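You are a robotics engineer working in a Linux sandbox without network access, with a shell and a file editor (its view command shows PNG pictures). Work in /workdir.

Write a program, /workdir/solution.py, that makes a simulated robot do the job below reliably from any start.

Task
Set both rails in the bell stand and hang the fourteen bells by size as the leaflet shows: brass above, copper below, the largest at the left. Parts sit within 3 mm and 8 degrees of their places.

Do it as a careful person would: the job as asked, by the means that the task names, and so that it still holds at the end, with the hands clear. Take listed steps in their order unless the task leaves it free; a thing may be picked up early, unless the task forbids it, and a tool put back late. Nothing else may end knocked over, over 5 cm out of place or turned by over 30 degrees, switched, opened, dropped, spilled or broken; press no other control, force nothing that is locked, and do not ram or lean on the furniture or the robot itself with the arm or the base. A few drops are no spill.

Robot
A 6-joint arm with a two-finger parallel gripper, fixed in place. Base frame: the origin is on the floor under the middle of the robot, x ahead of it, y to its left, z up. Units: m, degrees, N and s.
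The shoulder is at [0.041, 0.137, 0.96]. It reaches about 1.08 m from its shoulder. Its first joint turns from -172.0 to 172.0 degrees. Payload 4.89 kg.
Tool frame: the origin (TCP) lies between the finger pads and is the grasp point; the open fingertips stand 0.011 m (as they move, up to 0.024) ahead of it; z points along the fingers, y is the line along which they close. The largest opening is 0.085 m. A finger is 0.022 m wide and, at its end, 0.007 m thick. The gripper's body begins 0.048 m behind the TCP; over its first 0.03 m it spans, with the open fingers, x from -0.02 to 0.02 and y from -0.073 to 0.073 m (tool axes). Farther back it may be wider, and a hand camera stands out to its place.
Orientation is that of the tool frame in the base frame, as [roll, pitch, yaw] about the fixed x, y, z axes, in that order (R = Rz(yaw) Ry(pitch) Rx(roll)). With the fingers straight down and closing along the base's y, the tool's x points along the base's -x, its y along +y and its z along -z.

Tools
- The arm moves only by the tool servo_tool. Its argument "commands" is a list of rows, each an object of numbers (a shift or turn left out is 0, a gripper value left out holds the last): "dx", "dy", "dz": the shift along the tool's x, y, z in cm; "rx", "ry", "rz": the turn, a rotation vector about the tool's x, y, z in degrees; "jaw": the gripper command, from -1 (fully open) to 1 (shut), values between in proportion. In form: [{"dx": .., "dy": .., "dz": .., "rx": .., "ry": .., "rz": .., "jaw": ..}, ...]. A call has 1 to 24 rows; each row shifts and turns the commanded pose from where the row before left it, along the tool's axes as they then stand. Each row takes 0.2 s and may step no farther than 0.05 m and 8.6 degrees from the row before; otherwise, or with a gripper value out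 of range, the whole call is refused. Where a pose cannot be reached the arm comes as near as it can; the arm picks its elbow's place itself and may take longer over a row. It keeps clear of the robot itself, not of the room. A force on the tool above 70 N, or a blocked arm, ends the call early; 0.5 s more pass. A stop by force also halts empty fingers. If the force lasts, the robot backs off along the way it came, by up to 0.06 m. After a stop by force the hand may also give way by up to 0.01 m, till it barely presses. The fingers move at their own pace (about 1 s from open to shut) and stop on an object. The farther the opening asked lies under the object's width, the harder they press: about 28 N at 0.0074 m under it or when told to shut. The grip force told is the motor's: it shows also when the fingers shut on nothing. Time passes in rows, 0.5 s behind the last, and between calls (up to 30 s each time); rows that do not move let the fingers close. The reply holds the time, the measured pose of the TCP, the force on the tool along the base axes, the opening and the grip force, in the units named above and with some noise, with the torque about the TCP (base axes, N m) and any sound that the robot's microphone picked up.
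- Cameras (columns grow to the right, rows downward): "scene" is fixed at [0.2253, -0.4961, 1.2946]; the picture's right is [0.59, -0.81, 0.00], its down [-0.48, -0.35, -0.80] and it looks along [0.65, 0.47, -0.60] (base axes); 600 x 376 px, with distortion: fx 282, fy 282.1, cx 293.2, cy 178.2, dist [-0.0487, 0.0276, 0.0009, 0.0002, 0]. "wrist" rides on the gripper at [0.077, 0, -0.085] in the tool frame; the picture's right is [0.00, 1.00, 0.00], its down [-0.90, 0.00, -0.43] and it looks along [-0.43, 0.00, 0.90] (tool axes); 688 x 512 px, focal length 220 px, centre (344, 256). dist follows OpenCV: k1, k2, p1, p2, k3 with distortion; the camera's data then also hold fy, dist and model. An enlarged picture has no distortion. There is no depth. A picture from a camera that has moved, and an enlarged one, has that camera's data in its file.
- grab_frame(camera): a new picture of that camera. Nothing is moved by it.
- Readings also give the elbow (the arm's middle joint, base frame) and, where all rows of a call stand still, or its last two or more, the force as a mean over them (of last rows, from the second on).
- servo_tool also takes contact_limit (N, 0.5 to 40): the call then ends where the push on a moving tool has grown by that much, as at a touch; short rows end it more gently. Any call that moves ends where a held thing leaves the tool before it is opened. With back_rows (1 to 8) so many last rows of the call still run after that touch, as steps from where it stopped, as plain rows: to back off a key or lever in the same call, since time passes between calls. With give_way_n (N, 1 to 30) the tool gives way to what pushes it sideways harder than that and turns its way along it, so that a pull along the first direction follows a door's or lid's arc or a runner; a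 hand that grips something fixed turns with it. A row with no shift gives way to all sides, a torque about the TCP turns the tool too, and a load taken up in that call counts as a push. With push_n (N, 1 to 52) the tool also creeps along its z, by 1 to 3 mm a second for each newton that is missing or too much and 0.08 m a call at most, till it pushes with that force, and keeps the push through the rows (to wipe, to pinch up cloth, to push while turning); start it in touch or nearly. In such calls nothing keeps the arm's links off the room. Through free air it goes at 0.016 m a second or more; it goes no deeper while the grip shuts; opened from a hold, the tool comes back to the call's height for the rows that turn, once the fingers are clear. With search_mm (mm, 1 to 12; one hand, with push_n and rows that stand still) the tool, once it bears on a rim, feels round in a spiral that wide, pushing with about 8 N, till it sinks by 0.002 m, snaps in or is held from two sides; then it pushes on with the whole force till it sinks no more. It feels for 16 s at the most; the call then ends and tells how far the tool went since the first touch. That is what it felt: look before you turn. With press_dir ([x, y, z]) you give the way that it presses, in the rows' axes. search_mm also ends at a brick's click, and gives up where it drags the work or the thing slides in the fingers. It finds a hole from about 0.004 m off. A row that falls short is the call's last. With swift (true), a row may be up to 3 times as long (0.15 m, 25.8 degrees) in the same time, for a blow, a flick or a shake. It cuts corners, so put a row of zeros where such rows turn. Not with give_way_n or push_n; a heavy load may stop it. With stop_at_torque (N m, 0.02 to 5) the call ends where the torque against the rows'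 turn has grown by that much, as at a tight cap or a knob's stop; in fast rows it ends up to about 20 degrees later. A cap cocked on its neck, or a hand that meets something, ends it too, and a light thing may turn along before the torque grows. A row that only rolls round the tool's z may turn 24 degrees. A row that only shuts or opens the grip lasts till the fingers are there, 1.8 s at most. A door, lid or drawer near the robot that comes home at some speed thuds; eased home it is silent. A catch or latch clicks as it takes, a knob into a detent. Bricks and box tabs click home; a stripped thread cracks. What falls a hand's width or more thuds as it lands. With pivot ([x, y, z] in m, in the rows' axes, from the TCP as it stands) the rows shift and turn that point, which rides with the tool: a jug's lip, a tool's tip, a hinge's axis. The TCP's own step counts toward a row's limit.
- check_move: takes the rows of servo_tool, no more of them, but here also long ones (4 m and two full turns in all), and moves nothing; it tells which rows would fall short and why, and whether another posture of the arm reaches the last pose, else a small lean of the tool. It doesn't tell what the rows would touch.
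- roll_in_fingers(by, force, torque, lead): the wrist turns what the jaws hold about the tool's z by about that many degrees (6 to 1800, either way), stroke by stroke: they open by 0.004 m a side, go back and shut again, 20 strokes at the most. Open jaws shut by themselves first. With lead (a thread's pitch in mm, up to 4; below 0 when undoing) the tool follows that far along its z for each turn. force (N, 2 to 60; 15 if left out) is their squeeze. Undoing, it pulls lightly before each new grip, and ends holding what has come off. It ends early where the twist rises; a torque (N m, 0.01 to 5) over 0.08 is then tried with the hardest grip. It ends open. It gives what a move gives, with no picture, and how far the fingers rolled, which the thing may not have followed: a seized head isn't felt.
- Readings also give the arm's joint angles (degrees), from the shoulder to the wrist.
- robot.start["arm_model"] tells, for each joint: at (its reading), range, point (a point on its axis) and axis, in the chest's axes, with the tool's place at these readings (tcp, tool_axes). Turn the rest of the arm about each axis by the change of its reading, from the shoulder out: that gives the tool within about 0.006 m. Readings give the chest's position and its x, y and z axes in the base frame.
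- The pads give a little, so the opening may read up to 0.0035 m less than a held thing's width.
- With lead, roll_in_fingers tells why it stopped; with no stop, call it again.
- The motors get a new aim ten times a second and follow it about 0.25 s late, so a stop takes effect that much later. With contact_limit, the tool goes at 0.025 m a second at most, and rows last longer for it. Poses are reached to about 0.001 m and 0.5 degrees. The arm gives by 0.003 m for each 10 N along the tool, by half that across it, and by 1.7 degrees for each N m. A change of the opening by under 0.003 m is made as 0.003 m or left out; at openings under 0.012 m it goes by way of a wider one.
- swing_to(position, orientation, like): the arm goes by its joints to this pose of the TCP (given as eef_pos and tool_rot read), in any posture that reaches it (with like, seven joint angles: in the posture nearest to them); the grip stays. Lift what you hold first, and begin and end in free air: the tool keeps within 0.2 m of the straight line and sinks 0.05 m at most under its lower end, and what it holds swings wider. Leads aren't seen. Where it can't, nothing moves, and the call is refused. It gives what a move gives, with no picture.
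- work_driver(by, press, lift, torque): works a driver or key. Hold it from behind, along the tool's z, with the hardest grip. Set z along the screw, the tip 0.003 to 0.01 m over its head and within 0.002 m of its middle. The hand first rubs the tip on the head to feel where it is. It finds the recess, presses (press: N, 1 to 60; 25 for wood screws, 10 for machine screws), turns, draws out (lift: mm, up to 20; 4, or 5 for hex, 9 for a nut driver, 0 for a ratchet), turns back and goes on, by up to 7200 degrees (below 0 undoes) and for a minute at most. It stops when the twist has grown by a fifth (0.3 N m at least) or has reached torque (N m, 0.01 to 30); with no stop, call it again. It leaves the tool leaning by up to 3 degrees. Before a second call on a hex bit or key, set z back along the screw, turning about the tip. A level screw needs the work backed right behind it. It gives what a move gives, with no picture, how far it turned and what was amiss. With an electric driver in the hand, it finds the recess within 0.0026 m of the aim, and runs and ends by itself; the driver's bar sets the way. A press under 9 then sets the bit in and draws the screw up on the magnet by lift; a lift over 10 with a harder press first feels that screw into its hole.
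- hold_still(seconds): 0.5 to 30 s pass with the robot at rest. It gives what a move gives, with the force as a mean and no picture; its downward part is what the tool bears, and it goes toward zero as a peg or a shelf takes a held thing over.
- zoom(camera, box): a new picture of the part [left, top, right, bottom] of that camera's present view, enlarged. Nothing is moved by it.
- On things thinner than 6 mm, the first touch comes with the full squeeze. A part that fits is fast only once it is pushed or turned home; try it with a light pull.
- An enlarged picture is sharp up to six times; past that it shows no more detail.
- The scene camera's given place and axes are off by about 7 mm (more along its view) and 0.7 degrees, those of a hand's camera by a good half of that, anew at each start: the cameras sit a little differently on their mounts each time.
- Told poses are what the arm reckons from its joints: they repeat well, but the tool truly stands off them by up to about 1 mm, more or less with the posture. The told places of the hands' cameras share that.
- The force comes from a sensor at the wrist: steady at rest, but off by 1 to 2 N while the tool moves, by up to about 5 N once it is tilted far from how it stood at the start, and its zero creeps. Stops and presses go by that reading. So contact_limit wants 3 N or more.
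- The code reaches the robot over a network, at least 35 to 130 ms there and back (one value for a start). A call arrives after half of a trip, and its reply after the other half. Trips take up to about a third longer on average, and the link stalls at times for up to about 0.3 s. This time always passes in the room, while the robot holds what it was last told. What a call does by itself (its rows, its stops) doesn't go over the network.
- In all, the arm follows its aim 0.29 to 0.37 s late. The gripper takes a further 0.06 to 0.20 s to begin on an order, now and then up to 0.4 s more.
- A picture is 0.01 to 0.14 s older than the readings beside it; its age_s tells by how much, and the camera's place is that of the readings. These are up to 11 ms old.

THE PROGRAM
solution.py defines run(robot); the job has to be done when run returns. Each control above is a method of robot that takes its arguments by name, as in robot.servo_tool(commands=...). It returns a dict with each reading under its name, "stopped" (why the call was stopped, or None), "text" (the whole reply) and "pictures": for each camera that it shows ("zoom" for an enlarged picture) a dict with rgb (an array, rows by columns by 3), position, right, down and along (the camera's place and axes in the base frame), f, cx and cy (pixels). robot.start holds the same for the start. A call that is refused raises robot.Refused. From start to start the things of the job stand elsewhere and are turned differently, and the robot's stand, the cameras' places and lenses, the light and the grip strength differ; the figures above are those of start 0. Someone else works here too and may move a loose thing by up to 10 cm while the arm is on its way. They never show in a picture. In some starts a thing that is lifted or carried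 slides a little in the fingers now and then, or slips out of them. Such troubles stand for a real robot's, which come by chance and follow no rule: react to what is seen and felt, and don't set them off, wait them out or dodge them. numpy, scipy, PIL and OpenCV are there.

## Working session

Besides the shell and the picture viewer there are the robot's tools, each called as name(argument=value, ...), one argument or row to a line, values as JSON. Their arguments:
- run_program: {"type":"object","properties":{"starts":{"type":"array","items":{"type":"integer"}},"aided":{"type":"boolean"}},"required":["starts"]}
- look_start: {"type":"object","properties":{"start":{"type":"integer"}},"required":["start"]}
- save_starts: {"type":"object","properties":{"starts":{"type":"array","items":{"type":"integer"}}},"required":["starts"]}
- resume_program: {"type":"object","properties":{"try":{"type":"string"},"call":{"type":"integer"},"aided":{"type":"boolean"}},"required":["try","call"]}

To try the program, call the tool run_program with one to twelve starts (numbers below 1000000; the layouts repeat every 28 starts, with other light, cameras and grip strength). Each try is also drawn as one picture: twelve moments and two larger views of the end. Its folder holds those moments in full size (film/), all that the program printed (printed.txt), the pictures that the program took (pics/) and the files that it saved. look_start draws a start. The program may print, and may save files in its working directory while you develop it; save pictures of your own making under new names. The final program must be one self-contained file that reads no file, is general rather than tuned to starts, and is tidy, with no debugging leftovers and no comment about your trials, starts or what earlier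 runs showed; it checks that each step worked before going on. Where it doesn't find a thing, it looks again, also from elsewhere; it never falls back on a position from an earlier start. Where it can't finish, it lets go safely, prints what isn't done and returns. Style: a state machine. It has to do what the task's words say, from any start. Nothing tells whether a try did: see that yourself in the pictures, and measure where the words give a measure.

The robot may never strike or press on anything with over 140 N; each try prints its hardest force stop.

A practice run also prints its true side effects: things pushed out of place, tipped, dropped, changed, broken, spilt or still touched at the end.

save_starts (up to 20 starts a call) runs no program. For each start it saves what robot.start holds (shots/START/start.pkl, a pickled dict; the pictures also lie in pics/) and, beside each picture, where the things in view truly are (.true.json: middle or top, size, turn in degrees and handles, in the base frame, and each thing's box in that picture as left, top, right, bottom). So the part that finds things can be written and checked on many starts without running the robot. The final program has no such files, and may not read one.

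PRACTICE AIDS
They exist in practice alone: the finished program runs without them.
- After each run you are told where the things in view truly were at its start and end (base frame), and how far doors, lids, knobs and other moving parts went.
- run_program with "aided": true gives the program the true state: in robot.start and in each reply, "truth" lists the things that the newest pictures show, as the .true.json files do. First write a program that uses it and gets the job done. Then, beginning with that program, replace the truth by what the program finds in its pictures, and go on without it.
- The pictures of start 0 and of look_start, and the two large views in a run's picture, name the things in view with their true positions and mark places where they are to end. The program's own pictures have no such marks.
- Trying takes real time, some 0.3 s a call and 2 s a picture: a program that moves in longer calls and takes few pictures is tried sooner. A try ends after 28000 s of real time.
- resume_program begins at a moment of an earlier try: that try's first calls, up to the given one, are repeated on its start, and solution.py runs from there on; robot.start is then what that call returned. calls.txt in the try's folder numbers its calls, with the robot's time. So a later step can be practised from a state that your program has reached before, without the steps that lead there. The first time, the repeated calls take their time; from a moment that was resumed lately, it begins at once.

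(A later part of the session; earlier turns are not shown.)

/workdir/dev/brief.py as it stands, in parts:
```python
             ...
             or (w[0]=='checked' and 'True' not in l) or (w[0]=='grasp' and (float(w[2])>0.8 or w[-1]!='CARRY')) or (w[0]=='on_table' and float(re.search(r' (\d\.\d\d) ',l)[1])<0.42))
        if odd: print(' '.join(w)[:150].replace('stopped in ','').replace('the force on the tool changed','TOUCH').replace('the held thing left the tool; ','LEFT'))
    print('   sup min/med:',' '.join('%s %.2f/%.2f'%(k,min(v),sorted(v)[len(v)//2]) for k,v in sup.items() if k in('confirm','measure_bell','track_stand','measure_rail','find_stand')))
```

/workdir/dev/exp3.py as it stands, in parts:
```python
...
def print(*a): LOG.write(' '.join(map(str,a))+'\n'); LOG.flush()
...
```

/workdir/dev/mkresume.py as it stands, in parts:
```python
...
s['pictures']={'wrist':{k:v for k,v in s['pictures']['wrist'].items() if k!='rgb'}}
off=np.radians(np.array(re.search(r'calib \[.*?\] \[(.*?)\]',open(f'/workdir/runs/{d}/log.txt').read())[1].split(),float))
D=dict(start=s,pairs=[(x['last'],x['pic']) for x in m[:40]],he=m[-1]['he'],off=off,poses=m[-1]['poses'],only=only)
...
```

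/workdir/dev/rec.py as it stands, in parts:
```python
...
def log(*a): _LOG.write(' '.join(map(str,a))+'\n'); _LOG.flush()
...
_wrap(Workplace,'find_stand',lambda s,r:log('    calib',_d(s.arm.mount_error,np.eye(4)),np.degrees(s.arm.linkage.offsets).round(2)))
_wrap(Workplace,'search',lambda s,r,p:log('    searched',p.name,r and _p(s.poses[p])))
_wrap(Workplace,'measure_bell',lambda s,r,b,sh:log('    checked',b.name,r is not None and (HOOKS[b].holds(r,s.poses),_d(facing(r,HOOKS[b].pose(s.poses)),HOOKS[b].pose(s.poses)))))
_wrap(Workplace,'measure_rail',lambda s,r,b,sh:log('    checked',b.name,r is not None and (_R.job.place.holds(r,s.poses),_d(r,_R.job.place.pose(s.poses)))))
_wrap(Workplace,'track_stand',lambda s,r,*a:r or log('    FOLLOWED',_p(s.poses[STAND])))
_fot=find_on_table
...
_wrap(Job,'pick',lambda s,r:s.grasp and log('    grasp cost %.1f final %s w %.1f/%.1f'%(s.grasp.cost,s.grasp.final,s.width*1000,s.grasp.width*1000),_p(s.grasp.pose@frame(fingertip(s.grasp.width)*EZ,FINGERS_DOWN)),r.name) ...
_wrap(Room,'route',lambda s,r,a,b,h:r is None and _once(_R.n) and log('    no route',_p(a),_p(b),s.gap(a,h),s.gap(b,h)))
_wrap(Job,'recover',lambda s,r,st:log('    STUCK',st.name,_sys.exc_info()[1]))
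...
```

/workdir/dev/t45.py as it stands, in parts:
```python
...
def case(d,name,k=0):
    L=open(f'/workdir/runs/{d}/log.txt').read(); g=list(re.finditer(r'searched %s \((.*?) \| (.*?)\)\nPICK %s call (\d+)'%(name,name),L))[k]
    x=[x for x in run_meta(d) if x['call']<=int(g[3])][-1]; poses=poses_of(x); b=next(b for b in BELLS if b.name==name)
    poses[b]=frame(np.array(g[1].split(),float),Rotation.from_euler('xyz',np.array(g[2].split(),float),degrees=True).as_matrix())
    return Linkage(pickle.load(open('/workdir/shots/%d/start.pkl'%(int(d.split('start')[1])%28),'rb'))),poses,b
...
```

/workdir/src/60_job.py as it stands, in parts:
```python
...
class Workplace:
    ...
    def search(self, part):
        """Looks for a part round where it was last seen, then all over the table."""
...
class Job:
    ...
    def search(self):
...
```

run_program(
  starts=[3,7,4,13,14,17,24,9],
  aided=true,
)

```text
start 3: the program ran to its end; ended at 1782 s after 788 calls; force stops 0; side effects: none; picture: runs/022_start3/film.png
truly, at the start (base frame, m): bell stand middle [0.792, -0.052, 0.845], turned -88.0 degrees; hook rail middle [0.561, -0.075, 0.769], turned -89.0 degrees; hook rail middle [0.621, -0.074, 0.769], turned -89.0 degrees; brass cone bell middle [0.671, 0.363, 0.779], turned -84.0 degrees; brass cone bell middle [0.597, 0.25, 0.778], turned -84.0 degrees; brass cone bell middle [0.786, 0.343, 0.776], turned 73.0 degrees; brass cone bell middle [0.668, 0.259, 0.774], turned -173.0 degrees; brass cone bell middle [0.731, 0.309, 0.772], turned -84.0 degrees; brass cone bell middle [0.766, 0.241, 0.77], turned 146.0 degrees; brass cone bell middle [0.588, 0.339, 0.768], turned -84.0 degrees; copper cow bell middle [0.785, -0.467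, 0.779], turned -90.0 degrees; copper cow bell middle [0.61, -0.384, 0.777], turned -102.0 degrees; copper cow bell middle [0.674, -0.378, 0.775], turned -179.0 degrees; copper cow bell middle [0.73, -0.412, 0.773], turned -90.0 degrees; copper cow bell middle [0.785, -0.357, 0.771], turned -90.0 degrees; copper cow bell middle [0.611, -0.459, 0.769], turned -71.0 degrees
truly, at the end (base frame, m): bell stand middle [0.814, -0.058, 0.845], turned -94.0 degrees; hook rail middle [0.781, -0.055, 0.836], turned -94.0 degrees; hook rail middle [0.846, -0.06, 0.936], turned -94.0 degrees; brass cone bell middle [0.671, 0.363, 0.779], turned -84.0 degrees; brass cone bell middle [0.845, 0.052, 0.904], turned 86.0 degrees; brass cone bell middle [0.842, -0.003, 0.906], turned -90.0 degrees; brass cone bell middle [0.668, 0.259, 0.774], turned -173.0 degrees; brass cone bell middle [0.731, 0.309, 0.772], turned -84.0 degrees; brass cone bell middle [0.766, 0.241, 0.77], turned 146.0 degrees; brass cone bell middle [0.828, -0.227, 0.913], turned 87.0 degrees; copper cow bell middle [0.785, -0.468, 0.779], turned -90.0 degrees; copper cow bell middle [0.781, 0.057, 0.805], turned -94.0 degrees; copper cow bell middle [0.776, 0.001, 0.807], turned -96.0 degrees; copper cow bell middle [0.773, -0.055, 0.809], turned -96.0 degrees; copper cow bell middle [0.785, -0.358, 0.771], turned -90.0 degrees; copper cow bell middle [0.611, -0.46, 0.769], turned -71.0 degrees
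SEARCH: brass bell 2 was not found
Both rails are set and all fourteen bells hang.

start 7: the program ran to its end; ended at 2482 s after 973 calls; force stops 0; side effects: none; picture: runs/022_start7/film.png
truly, at the start (base frame, m): bell stand middle [0.737, 0.051, 0.845], turned -89.0 degrees; hook rail middle [0.519, 0.03, 0.769], turned -94.0 degrees; hook rail middle [0.579, 0.026, 0.769], turned -94.0 degrees; brass cone bell middle [0.642, 0.441, 0.779], turned -49.0 degrees; brass cone bell middle [0.55, 0.325, 0.778], turned 55.0 degrees; brass cone bell middle [0.822, 0.446, 0.77], turned 179.0 degrees; brass cone bell middle [0.631, 0.35, 0.774], turned -120.0 degrees; brass cone bell middle [0.71, 0.392, 0.772], turned -3.0 degrees; brass cone bell middle [0.734, 0.347, 0.77], turned -89.0 degrees; brass cone bell middle [0.537, 0.443, 0.768], turned -89.0 degrees; copper cow bell middle [0.735, -0.367, 0.779], turned -90.0 degrees; copper cow bell middle [0.54, -0.267, 0.777], turned -90.0 degrees; copper cow bell middle [0.606, -0.256, 0.775], turned 95.0 degrees; copper cow bell middle [0.68, -0.312, 0.773], turned -90.0 degrees; copper cow bell middle [0.735, -0.257, 0.771], turned -90.0 degrees; copper cow bell middle [0.54, -0.357, 0.769], turned -90.0 degrees
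truly, at the end (base frame, m): bell stand middle [0.737, 0.051, 0.845], turned -89.0 degrees; hook rail middle [0.704, 0.051, 0.836], turned -89.0 degrees; hook rail middle [0.77, 0.051, 0.936], turned -89.0 degrees; brass cone bell middle [0.72, 0.219, 0.88], turned -88.0 degrees; brass cone bell middle [0.574, 0.053, 0.776], turned 26.0 degrees; brass cone bell middle [0.631, 0.35, 0.774], turned -120.0 degrees; brass cone bell middle [0.71, 0.392, 0.772], turned -3.0 degrees; brass cone bell middle [0.764, -0.061, 0.912], turned 90.0 degrees; brass cone bell middle [0.537, 0.443, 0.768], turned -89.0 degrees; copper cow bell middle [0.735, -0.367, 0.779], turned -90.0 degrees; copper cow bell middle [0.54, -0.267, 0.777], turned -90.0 degrees; copper cow bell middle [0.696, 0.107, 0.807], turned 91.0 degrees; copper cow bell middle [0.696, 0.051, 0.809], turned -89.0 degrees; copper cow bell middle [0.696, -0.005, 0.811], turned 90.0 degrees; copper cow bell middle [0.54, -0.357, 0.769], turned -90.0 degrees; copper cow bell middle [0.625, -0.372, 0.767], turned -90.0 degrees
SEARCH: brass bell 1 was not found
SEARCH: brass bell 3 was not found
SEARCH: brass bell 1 was not found
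SEARCH: brass bell 3 was not found
REVIEW: there is no place to look from
Not done: brass bell 1, brass bell 3

start 4: the program ran to its end; ended at 3529 s after 1484 calls; force stops 0; side effects: rack back bell2 is still touched; picture: runs/022_start4/film.png
truly, at the start (base frame, m): bell stand middle [0.948, -0.017, 0.845], turned -86.0 degrees; hook rail middle [0.703, -0.019, 0.769], turned -89.0 degrees; hook rail middle [0.763, -0.019, 0.769], turned -89.0 degrees; brass cone bell middle [0.811, 0.404, 0.779], turned -178.0 degrees; brass cone bell middle [0.753, 0.292, 0.778], turned -88.0 degrees; brass cone bell middle [0.957, 0.403, 0.776], turned -114.0 degrees; brass cone bell middle [0.838, 0.28, 0.774], turned -88.0 degrees; brass cone bell middle [0.891, 0.342, 0.772], turned -88.0 degrees; brass cone bell middle [0.919, 0.288, 0.77], turned 113.0 degrees; brass cone bell middle [0.729, 0.368, 0.768], turned 129.0 degrees; copper cow bell middle [0.938, -0.417, 0.779], turned -90.0 degrees; copper cow bell middle [0.776, -0.32, 0.777], turned 167.0 degrees; copper cow bell middle [0.851, -0.302, 0.775], turned -142.0 degrees; copper cow bell middle [0.887, -0.372, 0.773], turned 127.0 degrees; copper cow bell middle [0.958, -0.345, 0.771], turned 158.0 degrees; copper cow bell middle [0.743, -0.409, 0.769], turned -90.0 degrees
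truly, at the end (base frame, m): bell stand middle [0.94, 0.179, 0.845], turned -101.0 degrees; hook rail middle [0.919, 0.182, 0.814], turned -98.0 degrees; hook rail middle [0.972, 0.173, 0.936], turned -101.0 degrees; brass cone bell middle [0.997, 0.339, 0.902], turned -100.0 degrees; brass cone bell middle [0.786, 0.407, 0.778], turned -61.0 degrees; brass cone bell middle [0.784, 0.038, 1.073], turned 97.0 degrees; brass cone bell middle [0.864, 0.43, 0.774], turned -61.0 degrees; brass cone bell middle [0.883, 0.509, 0.772], turned -61.0 degrees; brass cone bell middle [0.933, 0.474, 0.77], turned 140.0 degrees; brass cone bell middle [0.929, 0.01, 0.767], turned -102.0 degrees; copper cow bell middle [0.938, -0.417, 0.779], turned -90.0 degrees; copper cow bell middle [0.776, -0.32, 0.777], turned 167.0 degrees; copper cow bell middle [0.851, -0.302, 0.775], turned -142.0 degrees; copper cow bell middle [0.737, -0.411, 0.773], turned 90.0 degrees; copper cow bell middle [0.802, 0.373, 0.756], turned 102.0 degrees; copper cow bell middle [0.897, 0.076, 0.783], turned -130.0 degrees
SEARCH: brass bell 3 was not found
PICK: there is no way to grasp brass bell 7
PICK: there is no way to grasp brass bell 7
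PICK: there is no way to grasp brass bell 7
PICK: there is no way to grasp brass bell 7
PICK: there is no way to grasp brass bell 7
PICK: there is no way to grasp brass bell 7
PICK: there is no way to grasp brass bell 7
SEARCH: copper bell 6 was not found
EXC ace(self.in_hand, self.grasp.width, 0)
           ~~~~~~~~~~~~~~~~~~~~~~~~~~~^^^^^^^^^^^^^^^^^^^^^^^^^^^^^^^^^^^
  File "solution.py", line 1201, in way_to_place
    way = [pose @ inverse(in_hand) for pose in self.place.way_in(self.poses)]
                                               ~~~~~~~~~~~~~~~~~^^^^^^^^^^^^
  File "solution.py", line 1169, in way_in
    return [self.pose(poses) @ frame(step * MM) for step in steps]
            ~~~~~~~~~^^^^^^^
  File "solution.py", line 1160, in pose
    rail = poses[self.seat.occupant(poses)]
           ~~~~~^^^^^^^^^^^^^^^^^^^^^^^^^^^
KeyError: None

start 13: the program ran to its end; ended at 1906 s after 722 calls; force stops 0; side effects: none; picture: runs/022_start13/film.png
truly, at the start (base frame, m): bell stand middle [0.748, 0.03, 0.845], turned -90.0 degrees; hook rail middle [0.518, 0.042, 0.769], turned -89.0 degrees; hook rail middle [0.578, 0.042, 0.769], turned -89.0 degrees; brass cone bell middle [0.625, 0.437, 0.779], turned -175.0 degrees; brass cone bell middle [0.541, 0.365, 0.778], turned -94.0 degrees; brass cone bell middle [0.754, 0.423, 0.776], turned 128.0 degrees; brass cone bell middle [0.625, 0.344, 0.774], turned -94.0 degrees; brass cone bell middle [0.68, 0.372, 0.772], turned -21.0 degrees; brass cone bell middle [0.735, 0.342, 0.77], turned -94.0 degrees; brass cone bell middle [0.541, 0.462, 0.768], turned -69.0 degrees; copper cow bell middle [0.739, -0.367, 0.779], turned -87.0 degrees; copper cow bell middle [0.552, -0.295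, 0.777], turned -6.0 degrees; copper cow bell middle [0.61, -0.285, 0.775], turned 174.0 degrees; copper cow bell middle [0.681, -0.315, 0.773], turned -87.0 degrees; copper cow bell middle [0.707, -0.25, 0.771], turned 41.0 degrees; copper cow bell middle [0.544, -0.368, 0.769], turned -87.0 degrees
truly, at the end (base frame, m): bell stand middle [0.748, 0.03, 0.845], turned -90.0 degrees; hook rail middle [0.715, 0.031, 0.836], turned -90.0 degrees; hook rail middle [0.78, 0.031, 0.936], turned -90.0 degrees; brass cone bell middle [0.625, 0.437, 0.779], turned -175.0 degrees; brass cone bell middle [0.773, 0.143, 0.904], turned 90.0 degrees; brass cone bell middle [0.804, 0.087, 0.77], turned 88.0 degrees; brass cone bell middle [0.625, 0.344, 0.774], turned -94.0 degrees; brass cone bell middle [0.68, 0.372, 0.772], turned -21.0 degrees; brass cone bell middle [0.808, -0.088, 0.767], turned 98.0 degrees; brass cone bell middle [0.541, 0.462, 0.768], turned -69.0 degrees; copper cow bell middle [0.739, -0.367, 0.779], turned -87.0 degrees; copper cow bell middle [0.552, -0.295, 0.777], turned -6.0 degrees; copper cow bell middle [0.708, 0.087, 0.807], turned 90.0 degrees; copper cow bell middle [0.708, 0.031, 0.809], turned 90.0 degrees; copper cow bell middle [0.707, -0.025, 0.811], turned 90.0 degrees; copper cow bell middle [0.544, -0.368, 0.769], turned -87.0 degrees
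SEARCH: brass bell 3 was not found
SEARCH: brass bell 6 was not found
PICK: there is no way to grasp brass bell 3
PICK: there is no way to grasp brass bell 3
PICK: there is no way to grasp brass bell 6
PICK: there is no way to grasp brass bell 6
Not done: brass bell 3, brass bell 6

start 14: the program ran to its end; ended at 1920 s after 872 calls; force stops 0; side effects: none; picture: runs/022_start14/film.png
truly, at the start (base frame, m): bell stand middle [0.735, -0.06, 0.845], turned -90.0 degrees; hook rail middle [0.5, -0.051, 0.769], turned -93.0 degrees; hook rail middle [0.56, -0.054, 0.769], turned -93.0 degrees; brass cone bell middle [0.632, 0.359, 0.779], turned -93.0 degrees; brass cone bell middle [0.541, 0.259, 0.778], turned -93.0 degrees; brass cone bell middle [0.742, 0.347, 0.776], turned -93.0 degrees; brass cone bell middle [0.601, 0.244, 0.774], turned 89.0 degrees; brass cone bell middle [0.655, 0.296, 0.772], turned -167.0 degrees; brass cone bell middle [0.717, 0.236, 0.77], turned 40.0 degrees; brass cone bell middle [0.54, 0.336, 0.768], turned 92.0 degrees; copper cow bell middle [0.718, -0.487, 0.779], turned 139.0 degrees; copper cow bell middle [0.586, -0.4, 0.777], turned -164.0 degrees; copper cow bell middle [0.642, -0.358, 0.775], turned -92.0 degrees; copper cow bell middle [0.695, -0.42, 0.773], turned -92.0 degrees; copper cow bell middle [0.752, -0.367, 0.771], turned -92.0 degrees; copper cow bell middle [0.554, -0.46, 0.769], turned -92.0 degrees
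truly, at the end (base frame, m): bell stand middle [0.735, -0.06, 0.845], turned -90.0 degrees; hook rail middle [0.702, -0.06, 0.836], turned -90.0 degrees; hook rail middle [0.767, -0.059, 0.936], turned -90.0 degrees; brass cone bell middle [0.632, 0.359, 0.779], turned -93.0 degrees; brass cone bell middle [0.759, 0.053, 0.904], turned -90.0 degrees; brass cone bell middle [0.742, 0.347, 0.776], turned -93.0 degrees; brass cone bell middle [0.631, 0.25, 0.774], turned 88.0 degrees; brass cone bell middle [0.655, 0.296, 0.772], turned -167.0 degrees; brass cone bell middle [0.76, -0.171, 0.912], turned -90.0 degrees; brass cone bell middle [0.761, -0.227, 0.914], turned 91.0 degrees; copper cow bell middle [0.718, -0.487, 0.779], turned 139.0 degrees; copper cow bell middle [0.586, -0.4, 0.777], turned -164.0 degrees; copper cow bell middle [0.642, -0.358, 0.775], turned -92.0 degrees; copper cow bell middle [0.695, -0.42, 0.773], turned -92.0 degrees; copper cow bell middle [0.695, -0.116, 0.811], turned -90.0 degrees; copper cow bell middle [0.695, -0.172, 0.813], turned -93.0 degrees
SEARCH: brass bell 2 was not found
Both rails are set and all fourteen bells hang.

start 17: the program ran to its end; ended at 2123 s after 957 calls; force stops 0; side effects: none; picture: runs/022_start17/film.png
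truly, at the start (base frame, m): bell stand middle [0.842, 0.001, 0.845], turned -88.0 degrees; hook rail middle [0.605, 0.002, 0.769], turned -88.0 degrees; hook rail middle [0.665, 0.004, 0.769], turned -88.0 degrees; brass cone bell middle [0.694, 0.427, 0.779], turned 14.0 degrees; brass cone bell middle [0.638, 0.308, 0.778], turned -86.0 degrees; brass cone bell middle [0.843, 0.398, 0.776], turned 97.0 degrees; brass cone bell middle [0.724, 0.298, 0.774], turned -86.0 degrees; brass cone bell middle [0.775, 0.362, 0.772], turned -86.0 degrees; brass cone bell middle [0.81, 0.315, 0.77], turned -65.0 degrees; brass cone bell middle [0.63, 0.412, 0.768], turned -2.0 degrees; copper cow bell middle [0.835, -0.417, 0.779], turned -90.0 degrees; copper cow bell middle [0.64, -0.317, 0.777], turned -90.0 degrees; copper cow bell middle [0.754, -0.29, 0.775], turned -151.0 degrees; copper cow bell middle [0.78, -0.362, 0.773], turned -90.0 degrees; copper cow bell middle [0.835, -0.307, 0.771], turned -90.0 degrees; copper cow bell middle [0.64, -0.407, 0.769], turned -90.0 degrees
truly, at the end (base frame, m): bell stand middle [0.842, 0.001, 0.845], turned -88.0 degrees; hook rail middle [0.809, 0.0, 0.836], turned -88.0 degrees; hook rail middle [0.874, 0.002, 0.936], turned -88.0 degrees; brass cone bell middle [0.882, 0.164, 0.773], turned 92.0 degrees; brass cone bell middle [0.863, 0.114, 0.904], turned -88.0 degrees; brass cone bell middle [0.843, 0.398, 0.776], turned 97.0 degrees; brass cone bell middle [0.724, 0.298, 0.774], turned -86.0 degrees; brass cone bell middle [0.775, 0.362, 0.772], turned -86.0 degrees; brass cone bell middle [0.871, -0.11, 0.912], turned 92.0 degrees; brass cone bell middle [0.63, 0.412, 0.768], turned -2.0 degrees; copper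 cow bell middle [0.835, -0.417, 0.779], turned -90.0 degrees; copper cow bell middle [0.798, 0.111, 0.805], turned 92.0 degrees; copper cow bell middle [0.8, 0.056, 0.807], turned -89.0 degrees; copper cow bell middle [0.801, 0.0, 0.809], turned -89.0 degrees; copper cow bell middle [0.835, -0.307, 0.771], turned -90.0 degrees; copper cow bell middle [0.64, -0.407, 0.769], turned -90.0 degrees
SEARCH: brass bell 1 was not found
PICK: there is no way to grasp brass bell 1
PICK: there is no way to grasp brass bell 1
Not done: brass bell 1

start 24: the program ran to its end; ended at 1808 s after 743 calls; force stops 0; side effects: none; picture: runs/022_start24/film.png
truly, at the start (base frame, m): bell stand middle [0.941, -0.009, 0.845], turned -87.0 degrees; hook rail middle [0.702, 0.0, 0.769], turned -89.0 degrees; hook rail middle [0.762, 0.001, 0.769], turned -89.0 degrees; brass cone bell middle [0.841, 0.418, 0.779], turned 134.0 degrees; brass cone bell middle [0.736, 0.324, 0.778], turned 25.0 degrees; brass cone bell middle [1.017, 0.351, 0.77], turned 86.0 degrees; brass cone bell middle [0.832, 0.282, 0.774], turned 124.0 degrees; brass cone bell middle [0.905, 0.349, 0.772], turned -115.0 degrees; brass cone bell middle [0.925, 0.293, 0.77], turned -91.0 degrees; brass cone bell middle [0.71, 0.401, 0.768], turned 122.0 degrees; copper cow bell middle [0.923, -0.421, 0.779], turned -90.0 degrees; copper cow bell middle [0.727, -0.322, 0.777], turned -90.0 degrees; copper cow bell middle [0.812, -0.307, 0.775], turned -90.0 degrees; copper cow bell middle [0.855, -0.342, 0.773], turned 76.0 degrees; copper cow bell middle [0.933, -0.323, 0.771], turned -24.0 degrees; copper cow bell middle [0.706, -0.419, 0.769], turned -164.0 degrees
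truly, at the end (base frame, m): bell stand middle [0.94, -0.009, 0.845], turned -87.0 degrees; hook rail middle [0.907, -0.011, 0.836], turned -87.0 degrees; hook rail middle [0.972, -0.007, 0.936], turned -87.0 degrees; brass cone bell middle [0.955, 0.16, 0.902], turned 96.0 degrees; brass cone bell middle [0.736, 0.324, 0.778], turned 25.0 degrees; brass cone bell middle [1.017, 0.351, 0.77], turned 86.0 degrees; brass cone bell middle [0.832, 0.282, 0.774], turned 124.0 degrees; brass cone bell middle [0.905, 0.349, 0.772], turned -115.0 degrees; brass cone bell middle [0.971, -0.119, 0.912], turned -87.0 degrees; brass cone bell middle [0.93, -0.179, 0.869], turned 92.0 degrees; copper cow bell middle [0.89, 0.156, 0.803], turned -86.0 degrees; copper cow bell middle [0.893, 0.1, 0.805], turned 96.0 degrees; copper cow bell middle [0.897, 0.045, 0.807], turned -88.0 degrees; copper cow bell middle [0.855, -0.342, 0.773], turned 76.0 degrees; copper cow bell middle [0.933, -0.324, 0.771], turned -24.0 degrees; copper cow bell middle [0.706, -0.42, 0.769], turned -164.0 degrees
SEARCH: brass bell 7 was not found
SEARCH: brass bell 7 was not found
Not done: brass bell 7

start 9: the program ran to its end; ended at 1741 s after 723 calls; force stops 0; side effects: none; picture: runs/022_start9/film.png
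truly, at the start (base frame, m): bell stand middle [0.789, -0.053, 0.845], turned -92.0 degrees; hook rail middle [0.567, -0.057, 0.769], turned -88.0 degrees; hook rail middle [0.627, -0.055, 0.769], turned -88.0 degrees; brass cone bell middle [0.659, 0.362, 0.779], turned 80.0 degrees; brass cone bell middle [0.59, 0.247, 0.778], turned -90.0 degrees; brass cone bell middle [0.791, 0.313, 0.776], turned -64.0 degrees; brass cone bell middle [0.681, 0.24, 0.774], turned -4.0 degrees; brass cone bell middle [0.73, 0.292, 0.772], turned -90.0 degrees; brass cone bell middle [0.785, 0.237, 0.77], turned -90.0 degrees; brass cone bell middle [0.526, 0.315, 0.762], turned 151.0 degrees; copper cow bell middle [0.725, -0.484, 0.779], turned 164.0 degrees; copper cow bell middle [0.567, -0.369, 0.777], turned -93.0 degrees; copper cow bell middle [0.63, -0.359, 0.775], turned 50.0 degrees; copper cow bell middle [0.702, -0.408, 0.773], turned -5.0 degrees; copper cow bell middle [0.732, -0.344, 0.771], turned 68.0 degrees; copper cow bell middle [0.597, -0.45, 0.769], turned -28.0 degrees
truly, at the end (base frame, m): bell stand middle [0.788, -0.053, 0.845], turned -92.0 degrees; hook rail middle [0.755, -0.051, 0.836], turned -92.0 degrees; hook rail middle [0.82, -0.054, 0.936], turned -92.0 degrees; brass cone bell middle [0.659, 0.362, 0.779], turned 80.0 degrees; brass cone bell middle [0.59, 0.247, 0.778], turned -90.0 degrees; brass cone bell middle [0.814, 0.002, 0.906], turned 87.0 degrees; brass cone bell middle [0.813, -0.054, 0.908], turned -94.0 degrees; brass cone bell middle [0.73, 0.292, 0.772], turned -90.0 degrees; brass cone bell middle [0.808, -0.166, 0.912], turned 88.0 degrees; brass cone bell middle [0.526, 0.315, 0.762], turned 151.0 degrees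; copper cow bell middle [0.725, -0.484, 0.779], turned 164.0 degrees; copper cow bell middle [0.567, -0.369, 0.777], turned -93.0 degrees; copper cow bell middle [0.63, -0.359, 0.775], turned 50.0 degrees; copper cow bell middle [0.702, -0.408, 0.773], turned -5.0 degrees; copper cow bell middle [0.745, -0.107, 0.811], turned 88.0 degrees; copper cow bell middle [0.744, -0.163, 0.813], turned 87.0 degrees
SEARCH: brass bell 3 was not found
Both rails are set and all fourteen bells hang.
```

```bash
cd /workdir; cat > dev/story.py <<'E'
# story.py RUN: the states of a run in short, with places given from the stand
import re,glob,sys,numpy as np
for d in sorted(glob.glob('/workdir/runs/%s'%sys.argv[1]) or glob.glob('/workdir/runs/%s*'%sys.argv[1])):
    t=open(d+'/log.txt').read(); S=re.search(r'found the stand \((.*?) \|',t); S=np.array(S[1].split(),float) if S else np.zeros(3); out=[]; who=''; call=0
    lo,hi=map(int,sys.argv[2:4]) if len(sys.argv)>3 else (0,9999)
    rel=lambda s:','.join(map(str,((np.array(s.split(),float)-S)*1000).round().astype(int)))
    for l in t.splitlines():
        m=re.match(r'([A-Z_]+) (.*) call (\d+)',l)
        if m: call=int(m[3])
        if not lo<=call<=hi: continue
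        if m:
            w=m[2].replace('rass bell ','').replace('opper bell ','').replace('a rail','rail')
            if w!=who: out.append('| %s@%s'%(w,m[3])); who=w
            out.append(dict(PICK='P',CARRY='c',SEAT='S',HANG='H',RELEASE='',CHECK='',SET_DOWN='down',SEARCH='?'+m[3]).get(m[1],m[1]))
        elif 'searched' in l: q=re.search(r'\((.*?) \| (.*?)\)',l); out.append('(%s%s)'%(rel(q[1]),'u' if max(abs(float(v)) for v in q[2].split()[:2])<9 else '') if q else 'NONE')
        elif 'DROP' in l: out.append('DROP')
        elif 'checked' in l: out.append('ok' if 'True' in l else 'BAD')
        elif 'STUCK' in l: out.append('stuck')
        elif 'FOLLOWED' in l: out.append('MOVED'+rel(re.search(r'\((.*?) \|',l)[1]))
        elif 'left the tool' in l: out.append('LEFT')
        elif 'no route' in l: out.append('nr')
    print(d.split('/')[-1],re.sub(' +',' ',' '.join(out)).replace('P c H ok','HUNG').replace('P c S ok','SEATED').replace('P c down','aside'))
E
python dev/story.py 022 60 9999 | cut -c1-1100
```

```text
022_start13 | rail@63 c S ok | b2@76 P c DROP ?89 nr (-161,43,11) aside nr ?120 (-177,34,60u) P c H BAD HUNG | b3@164 P c DROP ?177 nr nr NONE stuck | b6@286 P c DROP ?300 nr nr NONE stuck | c3@408 HUNG | c4@427 HUNG | c5@445 P c DROP ?459 BAD nr nr (-63,-56,59u) P CLEAR | c4@487 aside | c5@506 P CLEAR | c3@506 aside | c5@525 P CLEAR | rail@525 aside LEFT | c5@535 aside | rail@554 ?554 (-14,1,113) SEATED | c3@579 HUNG | c4@597 HUNG | c5@617 HUNG | b3@637 ?637 (74,55,25) P stuck ?655 (74,55,25) P stuck | b6@673 ?673 (72,-115,23) P nr stuck ?691 (72,-115,23) P nr stuck REVIEW ok ok ok ok
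022_start14 | rail@63 c S ok | b2@76 P c DROP ?89 nr nr nr NONE stuck | b6@198 P c DROP ?212 nr (-44,-111,24) aside aside ?271 (-132,-28,11) aside ?303 (-238,-35,9) aside | b7@335 P c DROP ?348 (-162,-282,12) aside HUNG | c5@404 HUNG | c6@422 HUNG | c7@441 P c DROP ?453 BAD nr (-62,-168,52u) P CLEAR | c6@469 aside | c7@488 P CLEAR | c5@488 aside | c7@507 P CLEAR | rail@507 aside | c7@520 aside | rail@539 ?539 (-215,8,28u) SEATED | c5@564 HUNG | c6@582 HUNG | c7@602 HUNG | b6@622 HUNG | b2@640 ?640 (68,112,26) P CLEAR | c5@658 aside | b2@677 P CLEAR | c6@677 aside | b2@696 P CLEAR | c7@696 aside | b2@715 P CLEAR | rail@715 aside | b2@728 aside | rail@748 ?748 (-199,7,29u) SEATED | c5@773 HUNG | c6@791 HUNG | c7@809 HUNG | b2@829 ?829 (-177,-131,60u) HUNG REVIEW ok ok ok ok ok ok
022_start17 | rail@63 c S ok | b1@76 P c DROP ?89 nr nr nr NONE stuck | b2@197 P c DROP ?209 (-118,33,6) aside HUNG | b6@264 P c DROP ?277 (42,-110,24) P CLEAR | rail@295 aside | b6@308 aside | rail@329 ?329 (-199,4,30u) SEATED | b6@354 HUNG | c2@372 HUNG | c3@391 HUNG | c4@409 P c DROP ?421 BAD (-62,-2,63u) P CLEAR | c3@437 aside | c4@456 P CLEAR | c2@456 aside | c4@475 P CLEAR | rail@475 aside | c4@488 aside | rail@507 ?507 (-192,3,30u) SEATED | c2@532 HUNG | c3@550 HUNG | c4@568 HUNG | b1@586 ?586 (62,162,26) P CLEAR | c2@604 aside | b1@623 P CLEAR | c3@623 aside | b1@642 P CLEAR | c4@642 aside | b1@661 P CLEAR | rail@661 aside | b1@674 P stuck | rail@674 ?674 (-192,3,30u) SEATED | c2@699 HUNG | c3@717 HUNG | c4@735 HUNG | b1@753 ?753 (62,162,26) P CLEAR | c2@795 aside | b1@814 P CLEAR | c3@814 aside | b1@833 P CLEAR | c4@833 aside | b1@852 P CLEAR | rail@852 aside | b1@865 P stuck | rail@865 ?865 (-192,3,29u) SEATED | c2@890 HUNG | c3@908 HUNG | c4@926 HUNG REVIEW ok ok ok ok ok
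022_start24 | rail@63 c S ok | b1@76 P c DROP ?89 (-115,149,6) aside HUNG | b6@144 P c LEFT ?153 (-214,-47,10) aside P c DROP ?195 (-156,-246,4) aside LEFT ?224 (-126,-231,4) aside | b7@255 P c DROP ?267 NONE stuck | c1@375 HUNG | c2@395 HUNG | c3@415 P c DROP ?427 BAD (-64,58,65u) P CLEAR | c2@449 aside | c3@468 P CLEAR | c1@468 aside | c3@487 P CLEAR | rail@487 aside | c3@500 aside | rail@519 ?519 (-218,9,29u) SEATED | c1@544 HUNG | c2@562 HUNG | c3@580 HUNG | b6@598 HUNG | b7@616 ?616 NONE stuck REVIEW ok ok ok ok ok
022_start3 | rail@63 c S ok | b2@76 P c DROP ?88 nr nr nr nr NONE stuck | b3@195 P c DROP ?209 (-102,43,8) aside P c LEFT ?255 (-238,66,11) aside HUNG | b7@305 P c DROP ?319 (-145,-251,7) aside LEFT ?348 (-122,-70,14) P ?365 (-122,-70,14) aside P c LEFT | c2@405 HUNG | c3@424 HUNG | c4@442 P c DROP ?454 BAD (-59,-8,62u) P CLEAR | c3@470 aside | c4@489 P CLEAR | c2@489 aside LEFT | c4@499 P CLEAR | rail@499 aside | c4@512 aside | rail@531 ?531 (-199,-23,31) SEATED | c2@556 ?556 (-204,-218,13) aside P c MOVED22,-6,-1 H ok | c3@613 HUNG | c4@631 HUNG | b7@649 ?649 (-169,-9,10) aside HUNG | b2@699 ?699 (-59,89,5) aside aside HUNG REVIEW ok ok ok ok ok ok
022_start4 | rail@63 c S ok | b1@76 P c DROP ?89 (-85,124,27) P c H BAD HUNG | b3@144 P c DROP ?157 NONE stuck | b7@266 P c DROP ?280 (45,-165,24) P CLEAR | rail@298 aside | b7@311 P stuck ?311 (45,-165,24) P stuck | rail@329 ?329 (-200,-1,29u) SEATED | c4@354 HUNG | c5@372 HUNG | c6@390 P c DROP ?404 BAD (-54,-117,55u) P CLEAR | c5@426 aside | c6@445 P CLEAR | c4@445 aside | c6@464 P CLEAR | rail@464 aside | c6@477 aside | rail@496 ?496 (-200,-2,29u) SEATED | c4@521 HUNG | c5@539 HUNG | c6@557 HUNG | b7@576 ?576 (46,-165,24) P CLEAR | c6@594 aside | b7@613 P CLEAR | c5@613 aside | b7@632 P CLEAR | c4@632 aside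 | b7@651 P CLEAR | rail@651 aside | b7@664 P stuck | rail@664 ?664 (-200,-2,29u) SEATED | c4@689 HUNG | c5@707 HUNG | c6@726 HUNG | b7@745 ?745 (44,-165,24) P CLEAR | c6@763 aside | b7@782 P CLEAR | c5@782 aside | b7@801 P CLEAR | c4@801 aside | b7@820 P CLEAR | rail@820 aside | b7@833 P stuck | rail@833 ?833 (-200,-1,29u) SEATED | b7@858 ?858 (44,-165,25) P CLEAR | rail@876 aside | b7@889 P stuck | rail@889 ?889 (-200,-1,29u) SEATED | c4@914 P c LEFT ?924 (-154,-390,10) aside
022_start7 | rail@63 c S ok | b1@76 P c DROP ?88 nr nr nr NONE stuck | b3@196 P c DROP ?210 nr nr nr NONE stuck | b6@326 P c DROP ?340 nr (52,-113,24) P CLEAR | rail@358 aside | b6@371 aside | rail@392 ?392 (-182,-24,29u) SEATED | b6@417 P ?420 (-203,27,43u) HUNG | c3@443 HUNG | c4@461 HUNG | c5@479 P c DROP ?491 BAD nr (-63,-57,58u) P CLEAR | c4@513 aside | c5@532 P CLEAR | c3@532 aside | c5@551 P CLEAR | rail@551 aside | c5@564 aside | rail@583 ?583 (-173,-24,29u) SEATED | c3@608 HUNG | c4@626 HUNG | c5@644 HUNG | b1@664 ?664 nr nr nr NONE stuck | b3@772 ?772 (59,59,25) P CLEAR | c3@790 aside | b3@809 P CLEAR | c4@809 aside | b3@828 P CLEAR | c5@828 aside | b3@847 P CLEAR | rail@847 aside | b3@860 aside | rail@881 ?881 (-176,-24,29u) SEATED | c3@906 HUNG | c4@924 HUNG | c5@942 HUNG | b3@960 aside nr ?973 NONE stuck REVIEW stuck
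022_start9 | rail@63 c S ok | b3@76 P c DROP ?89 nr nr nr nr NONE stuck | b4@196 P c DROP ?208 (-22,-5,25) aside aside HUNG | b6@285 P c DROP ?298 (-41,-68,25) P CLEAR | rail@316 aside | b6@329 aside | rail@348 ?348 (-177,-1,28u) SEATED | b6@373 ?373 (-121,-23,12) HUNG | c5@403 HUNG | c6@421 HUNG | c7@439 P c DROP ?451 BAD (-68,-164,52u) P CLEAR | c6@479 aside | c7@498 P CLEAR | c5@498 aside | c7@517 P CLEAR | rail@517 aside | c7@530 aside | rail@549 ?549 (-176,-3,29u) SEATED | c5@574 HUNG | c6@592 HUNG | c7@611 HUNG | b3@630 ?630 nr (-243,39,11) aside HUNG REVIEW ok ok ok ok ok ok
```

```bash
cd /workdir && ls && ls dev src && wc -l src/* && cat dev/build.sh
```

```text
dev
pics
runs
shots
solution.py
src
start0
tab.py
dev:
ba.py
ba2.py
base.py
brief.py
build.sh
cal009.pkl
drop.py
dropstand.py
ed.py
ev.py
exp1.py
exp2.py
exp3.py
exp4.py
exparm.py
geo.py
he_009_start18.pkl
he_009_start21.pkl
he_009_start23.pkl
he_009_start25.pkl
he_009_start6.pkl
he_009_start9.pkl
lib.py
mkresume.py
mont.py
railsonly.py
rec.py
seats.py
show.py
src_015
src_018pre
stats.py
story.py
t1.py
t10.py
t11.py
t12.py
t13.py
t14.py
t15.py
t16.py
t17.py
t18.py
t19.py
t2.py
t20.py
t21.py
t22.py
t23.py
t24.py
t25.py
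t26.py
t27.py
t28.py
t29.py
t3.py
t30.py
t31.py
t32.py
t33.py
t34.py
t35.py
t36.py
t37.py
t38.py
t39.py
t4.py
t40.py
t41.py
t42.py
t43.py
t44.py
t45.py
t5.py
t6.py
t7.py
t8.py
t9.py
truth.py
vw.py

src:
10_geometry.py
20_parts.py
30_vision.py
35_finding.py
40_arm.py
50_planning.py
60_job.py
  178 src/10_geometry.py
  322 src/20_parts.py
  236 src/30_vision.py
  123 src/35_finding.py
  166 src/40_arm.py
  265 src/50_planning.py
  659 src/60_job.py
 1949 total
#!/bin/sh
# dev/build.sh [final | extra dev files]
cd /workdir
if [ "$1" = final ]; then cat src/[0-9]*.py > solution.py; else cat src/[0-9]*.py dev/rec.py "$@" > solution.py; fi
python -m py_compile solution.py && wc -l solution.py; rm -rf __pycache__
```

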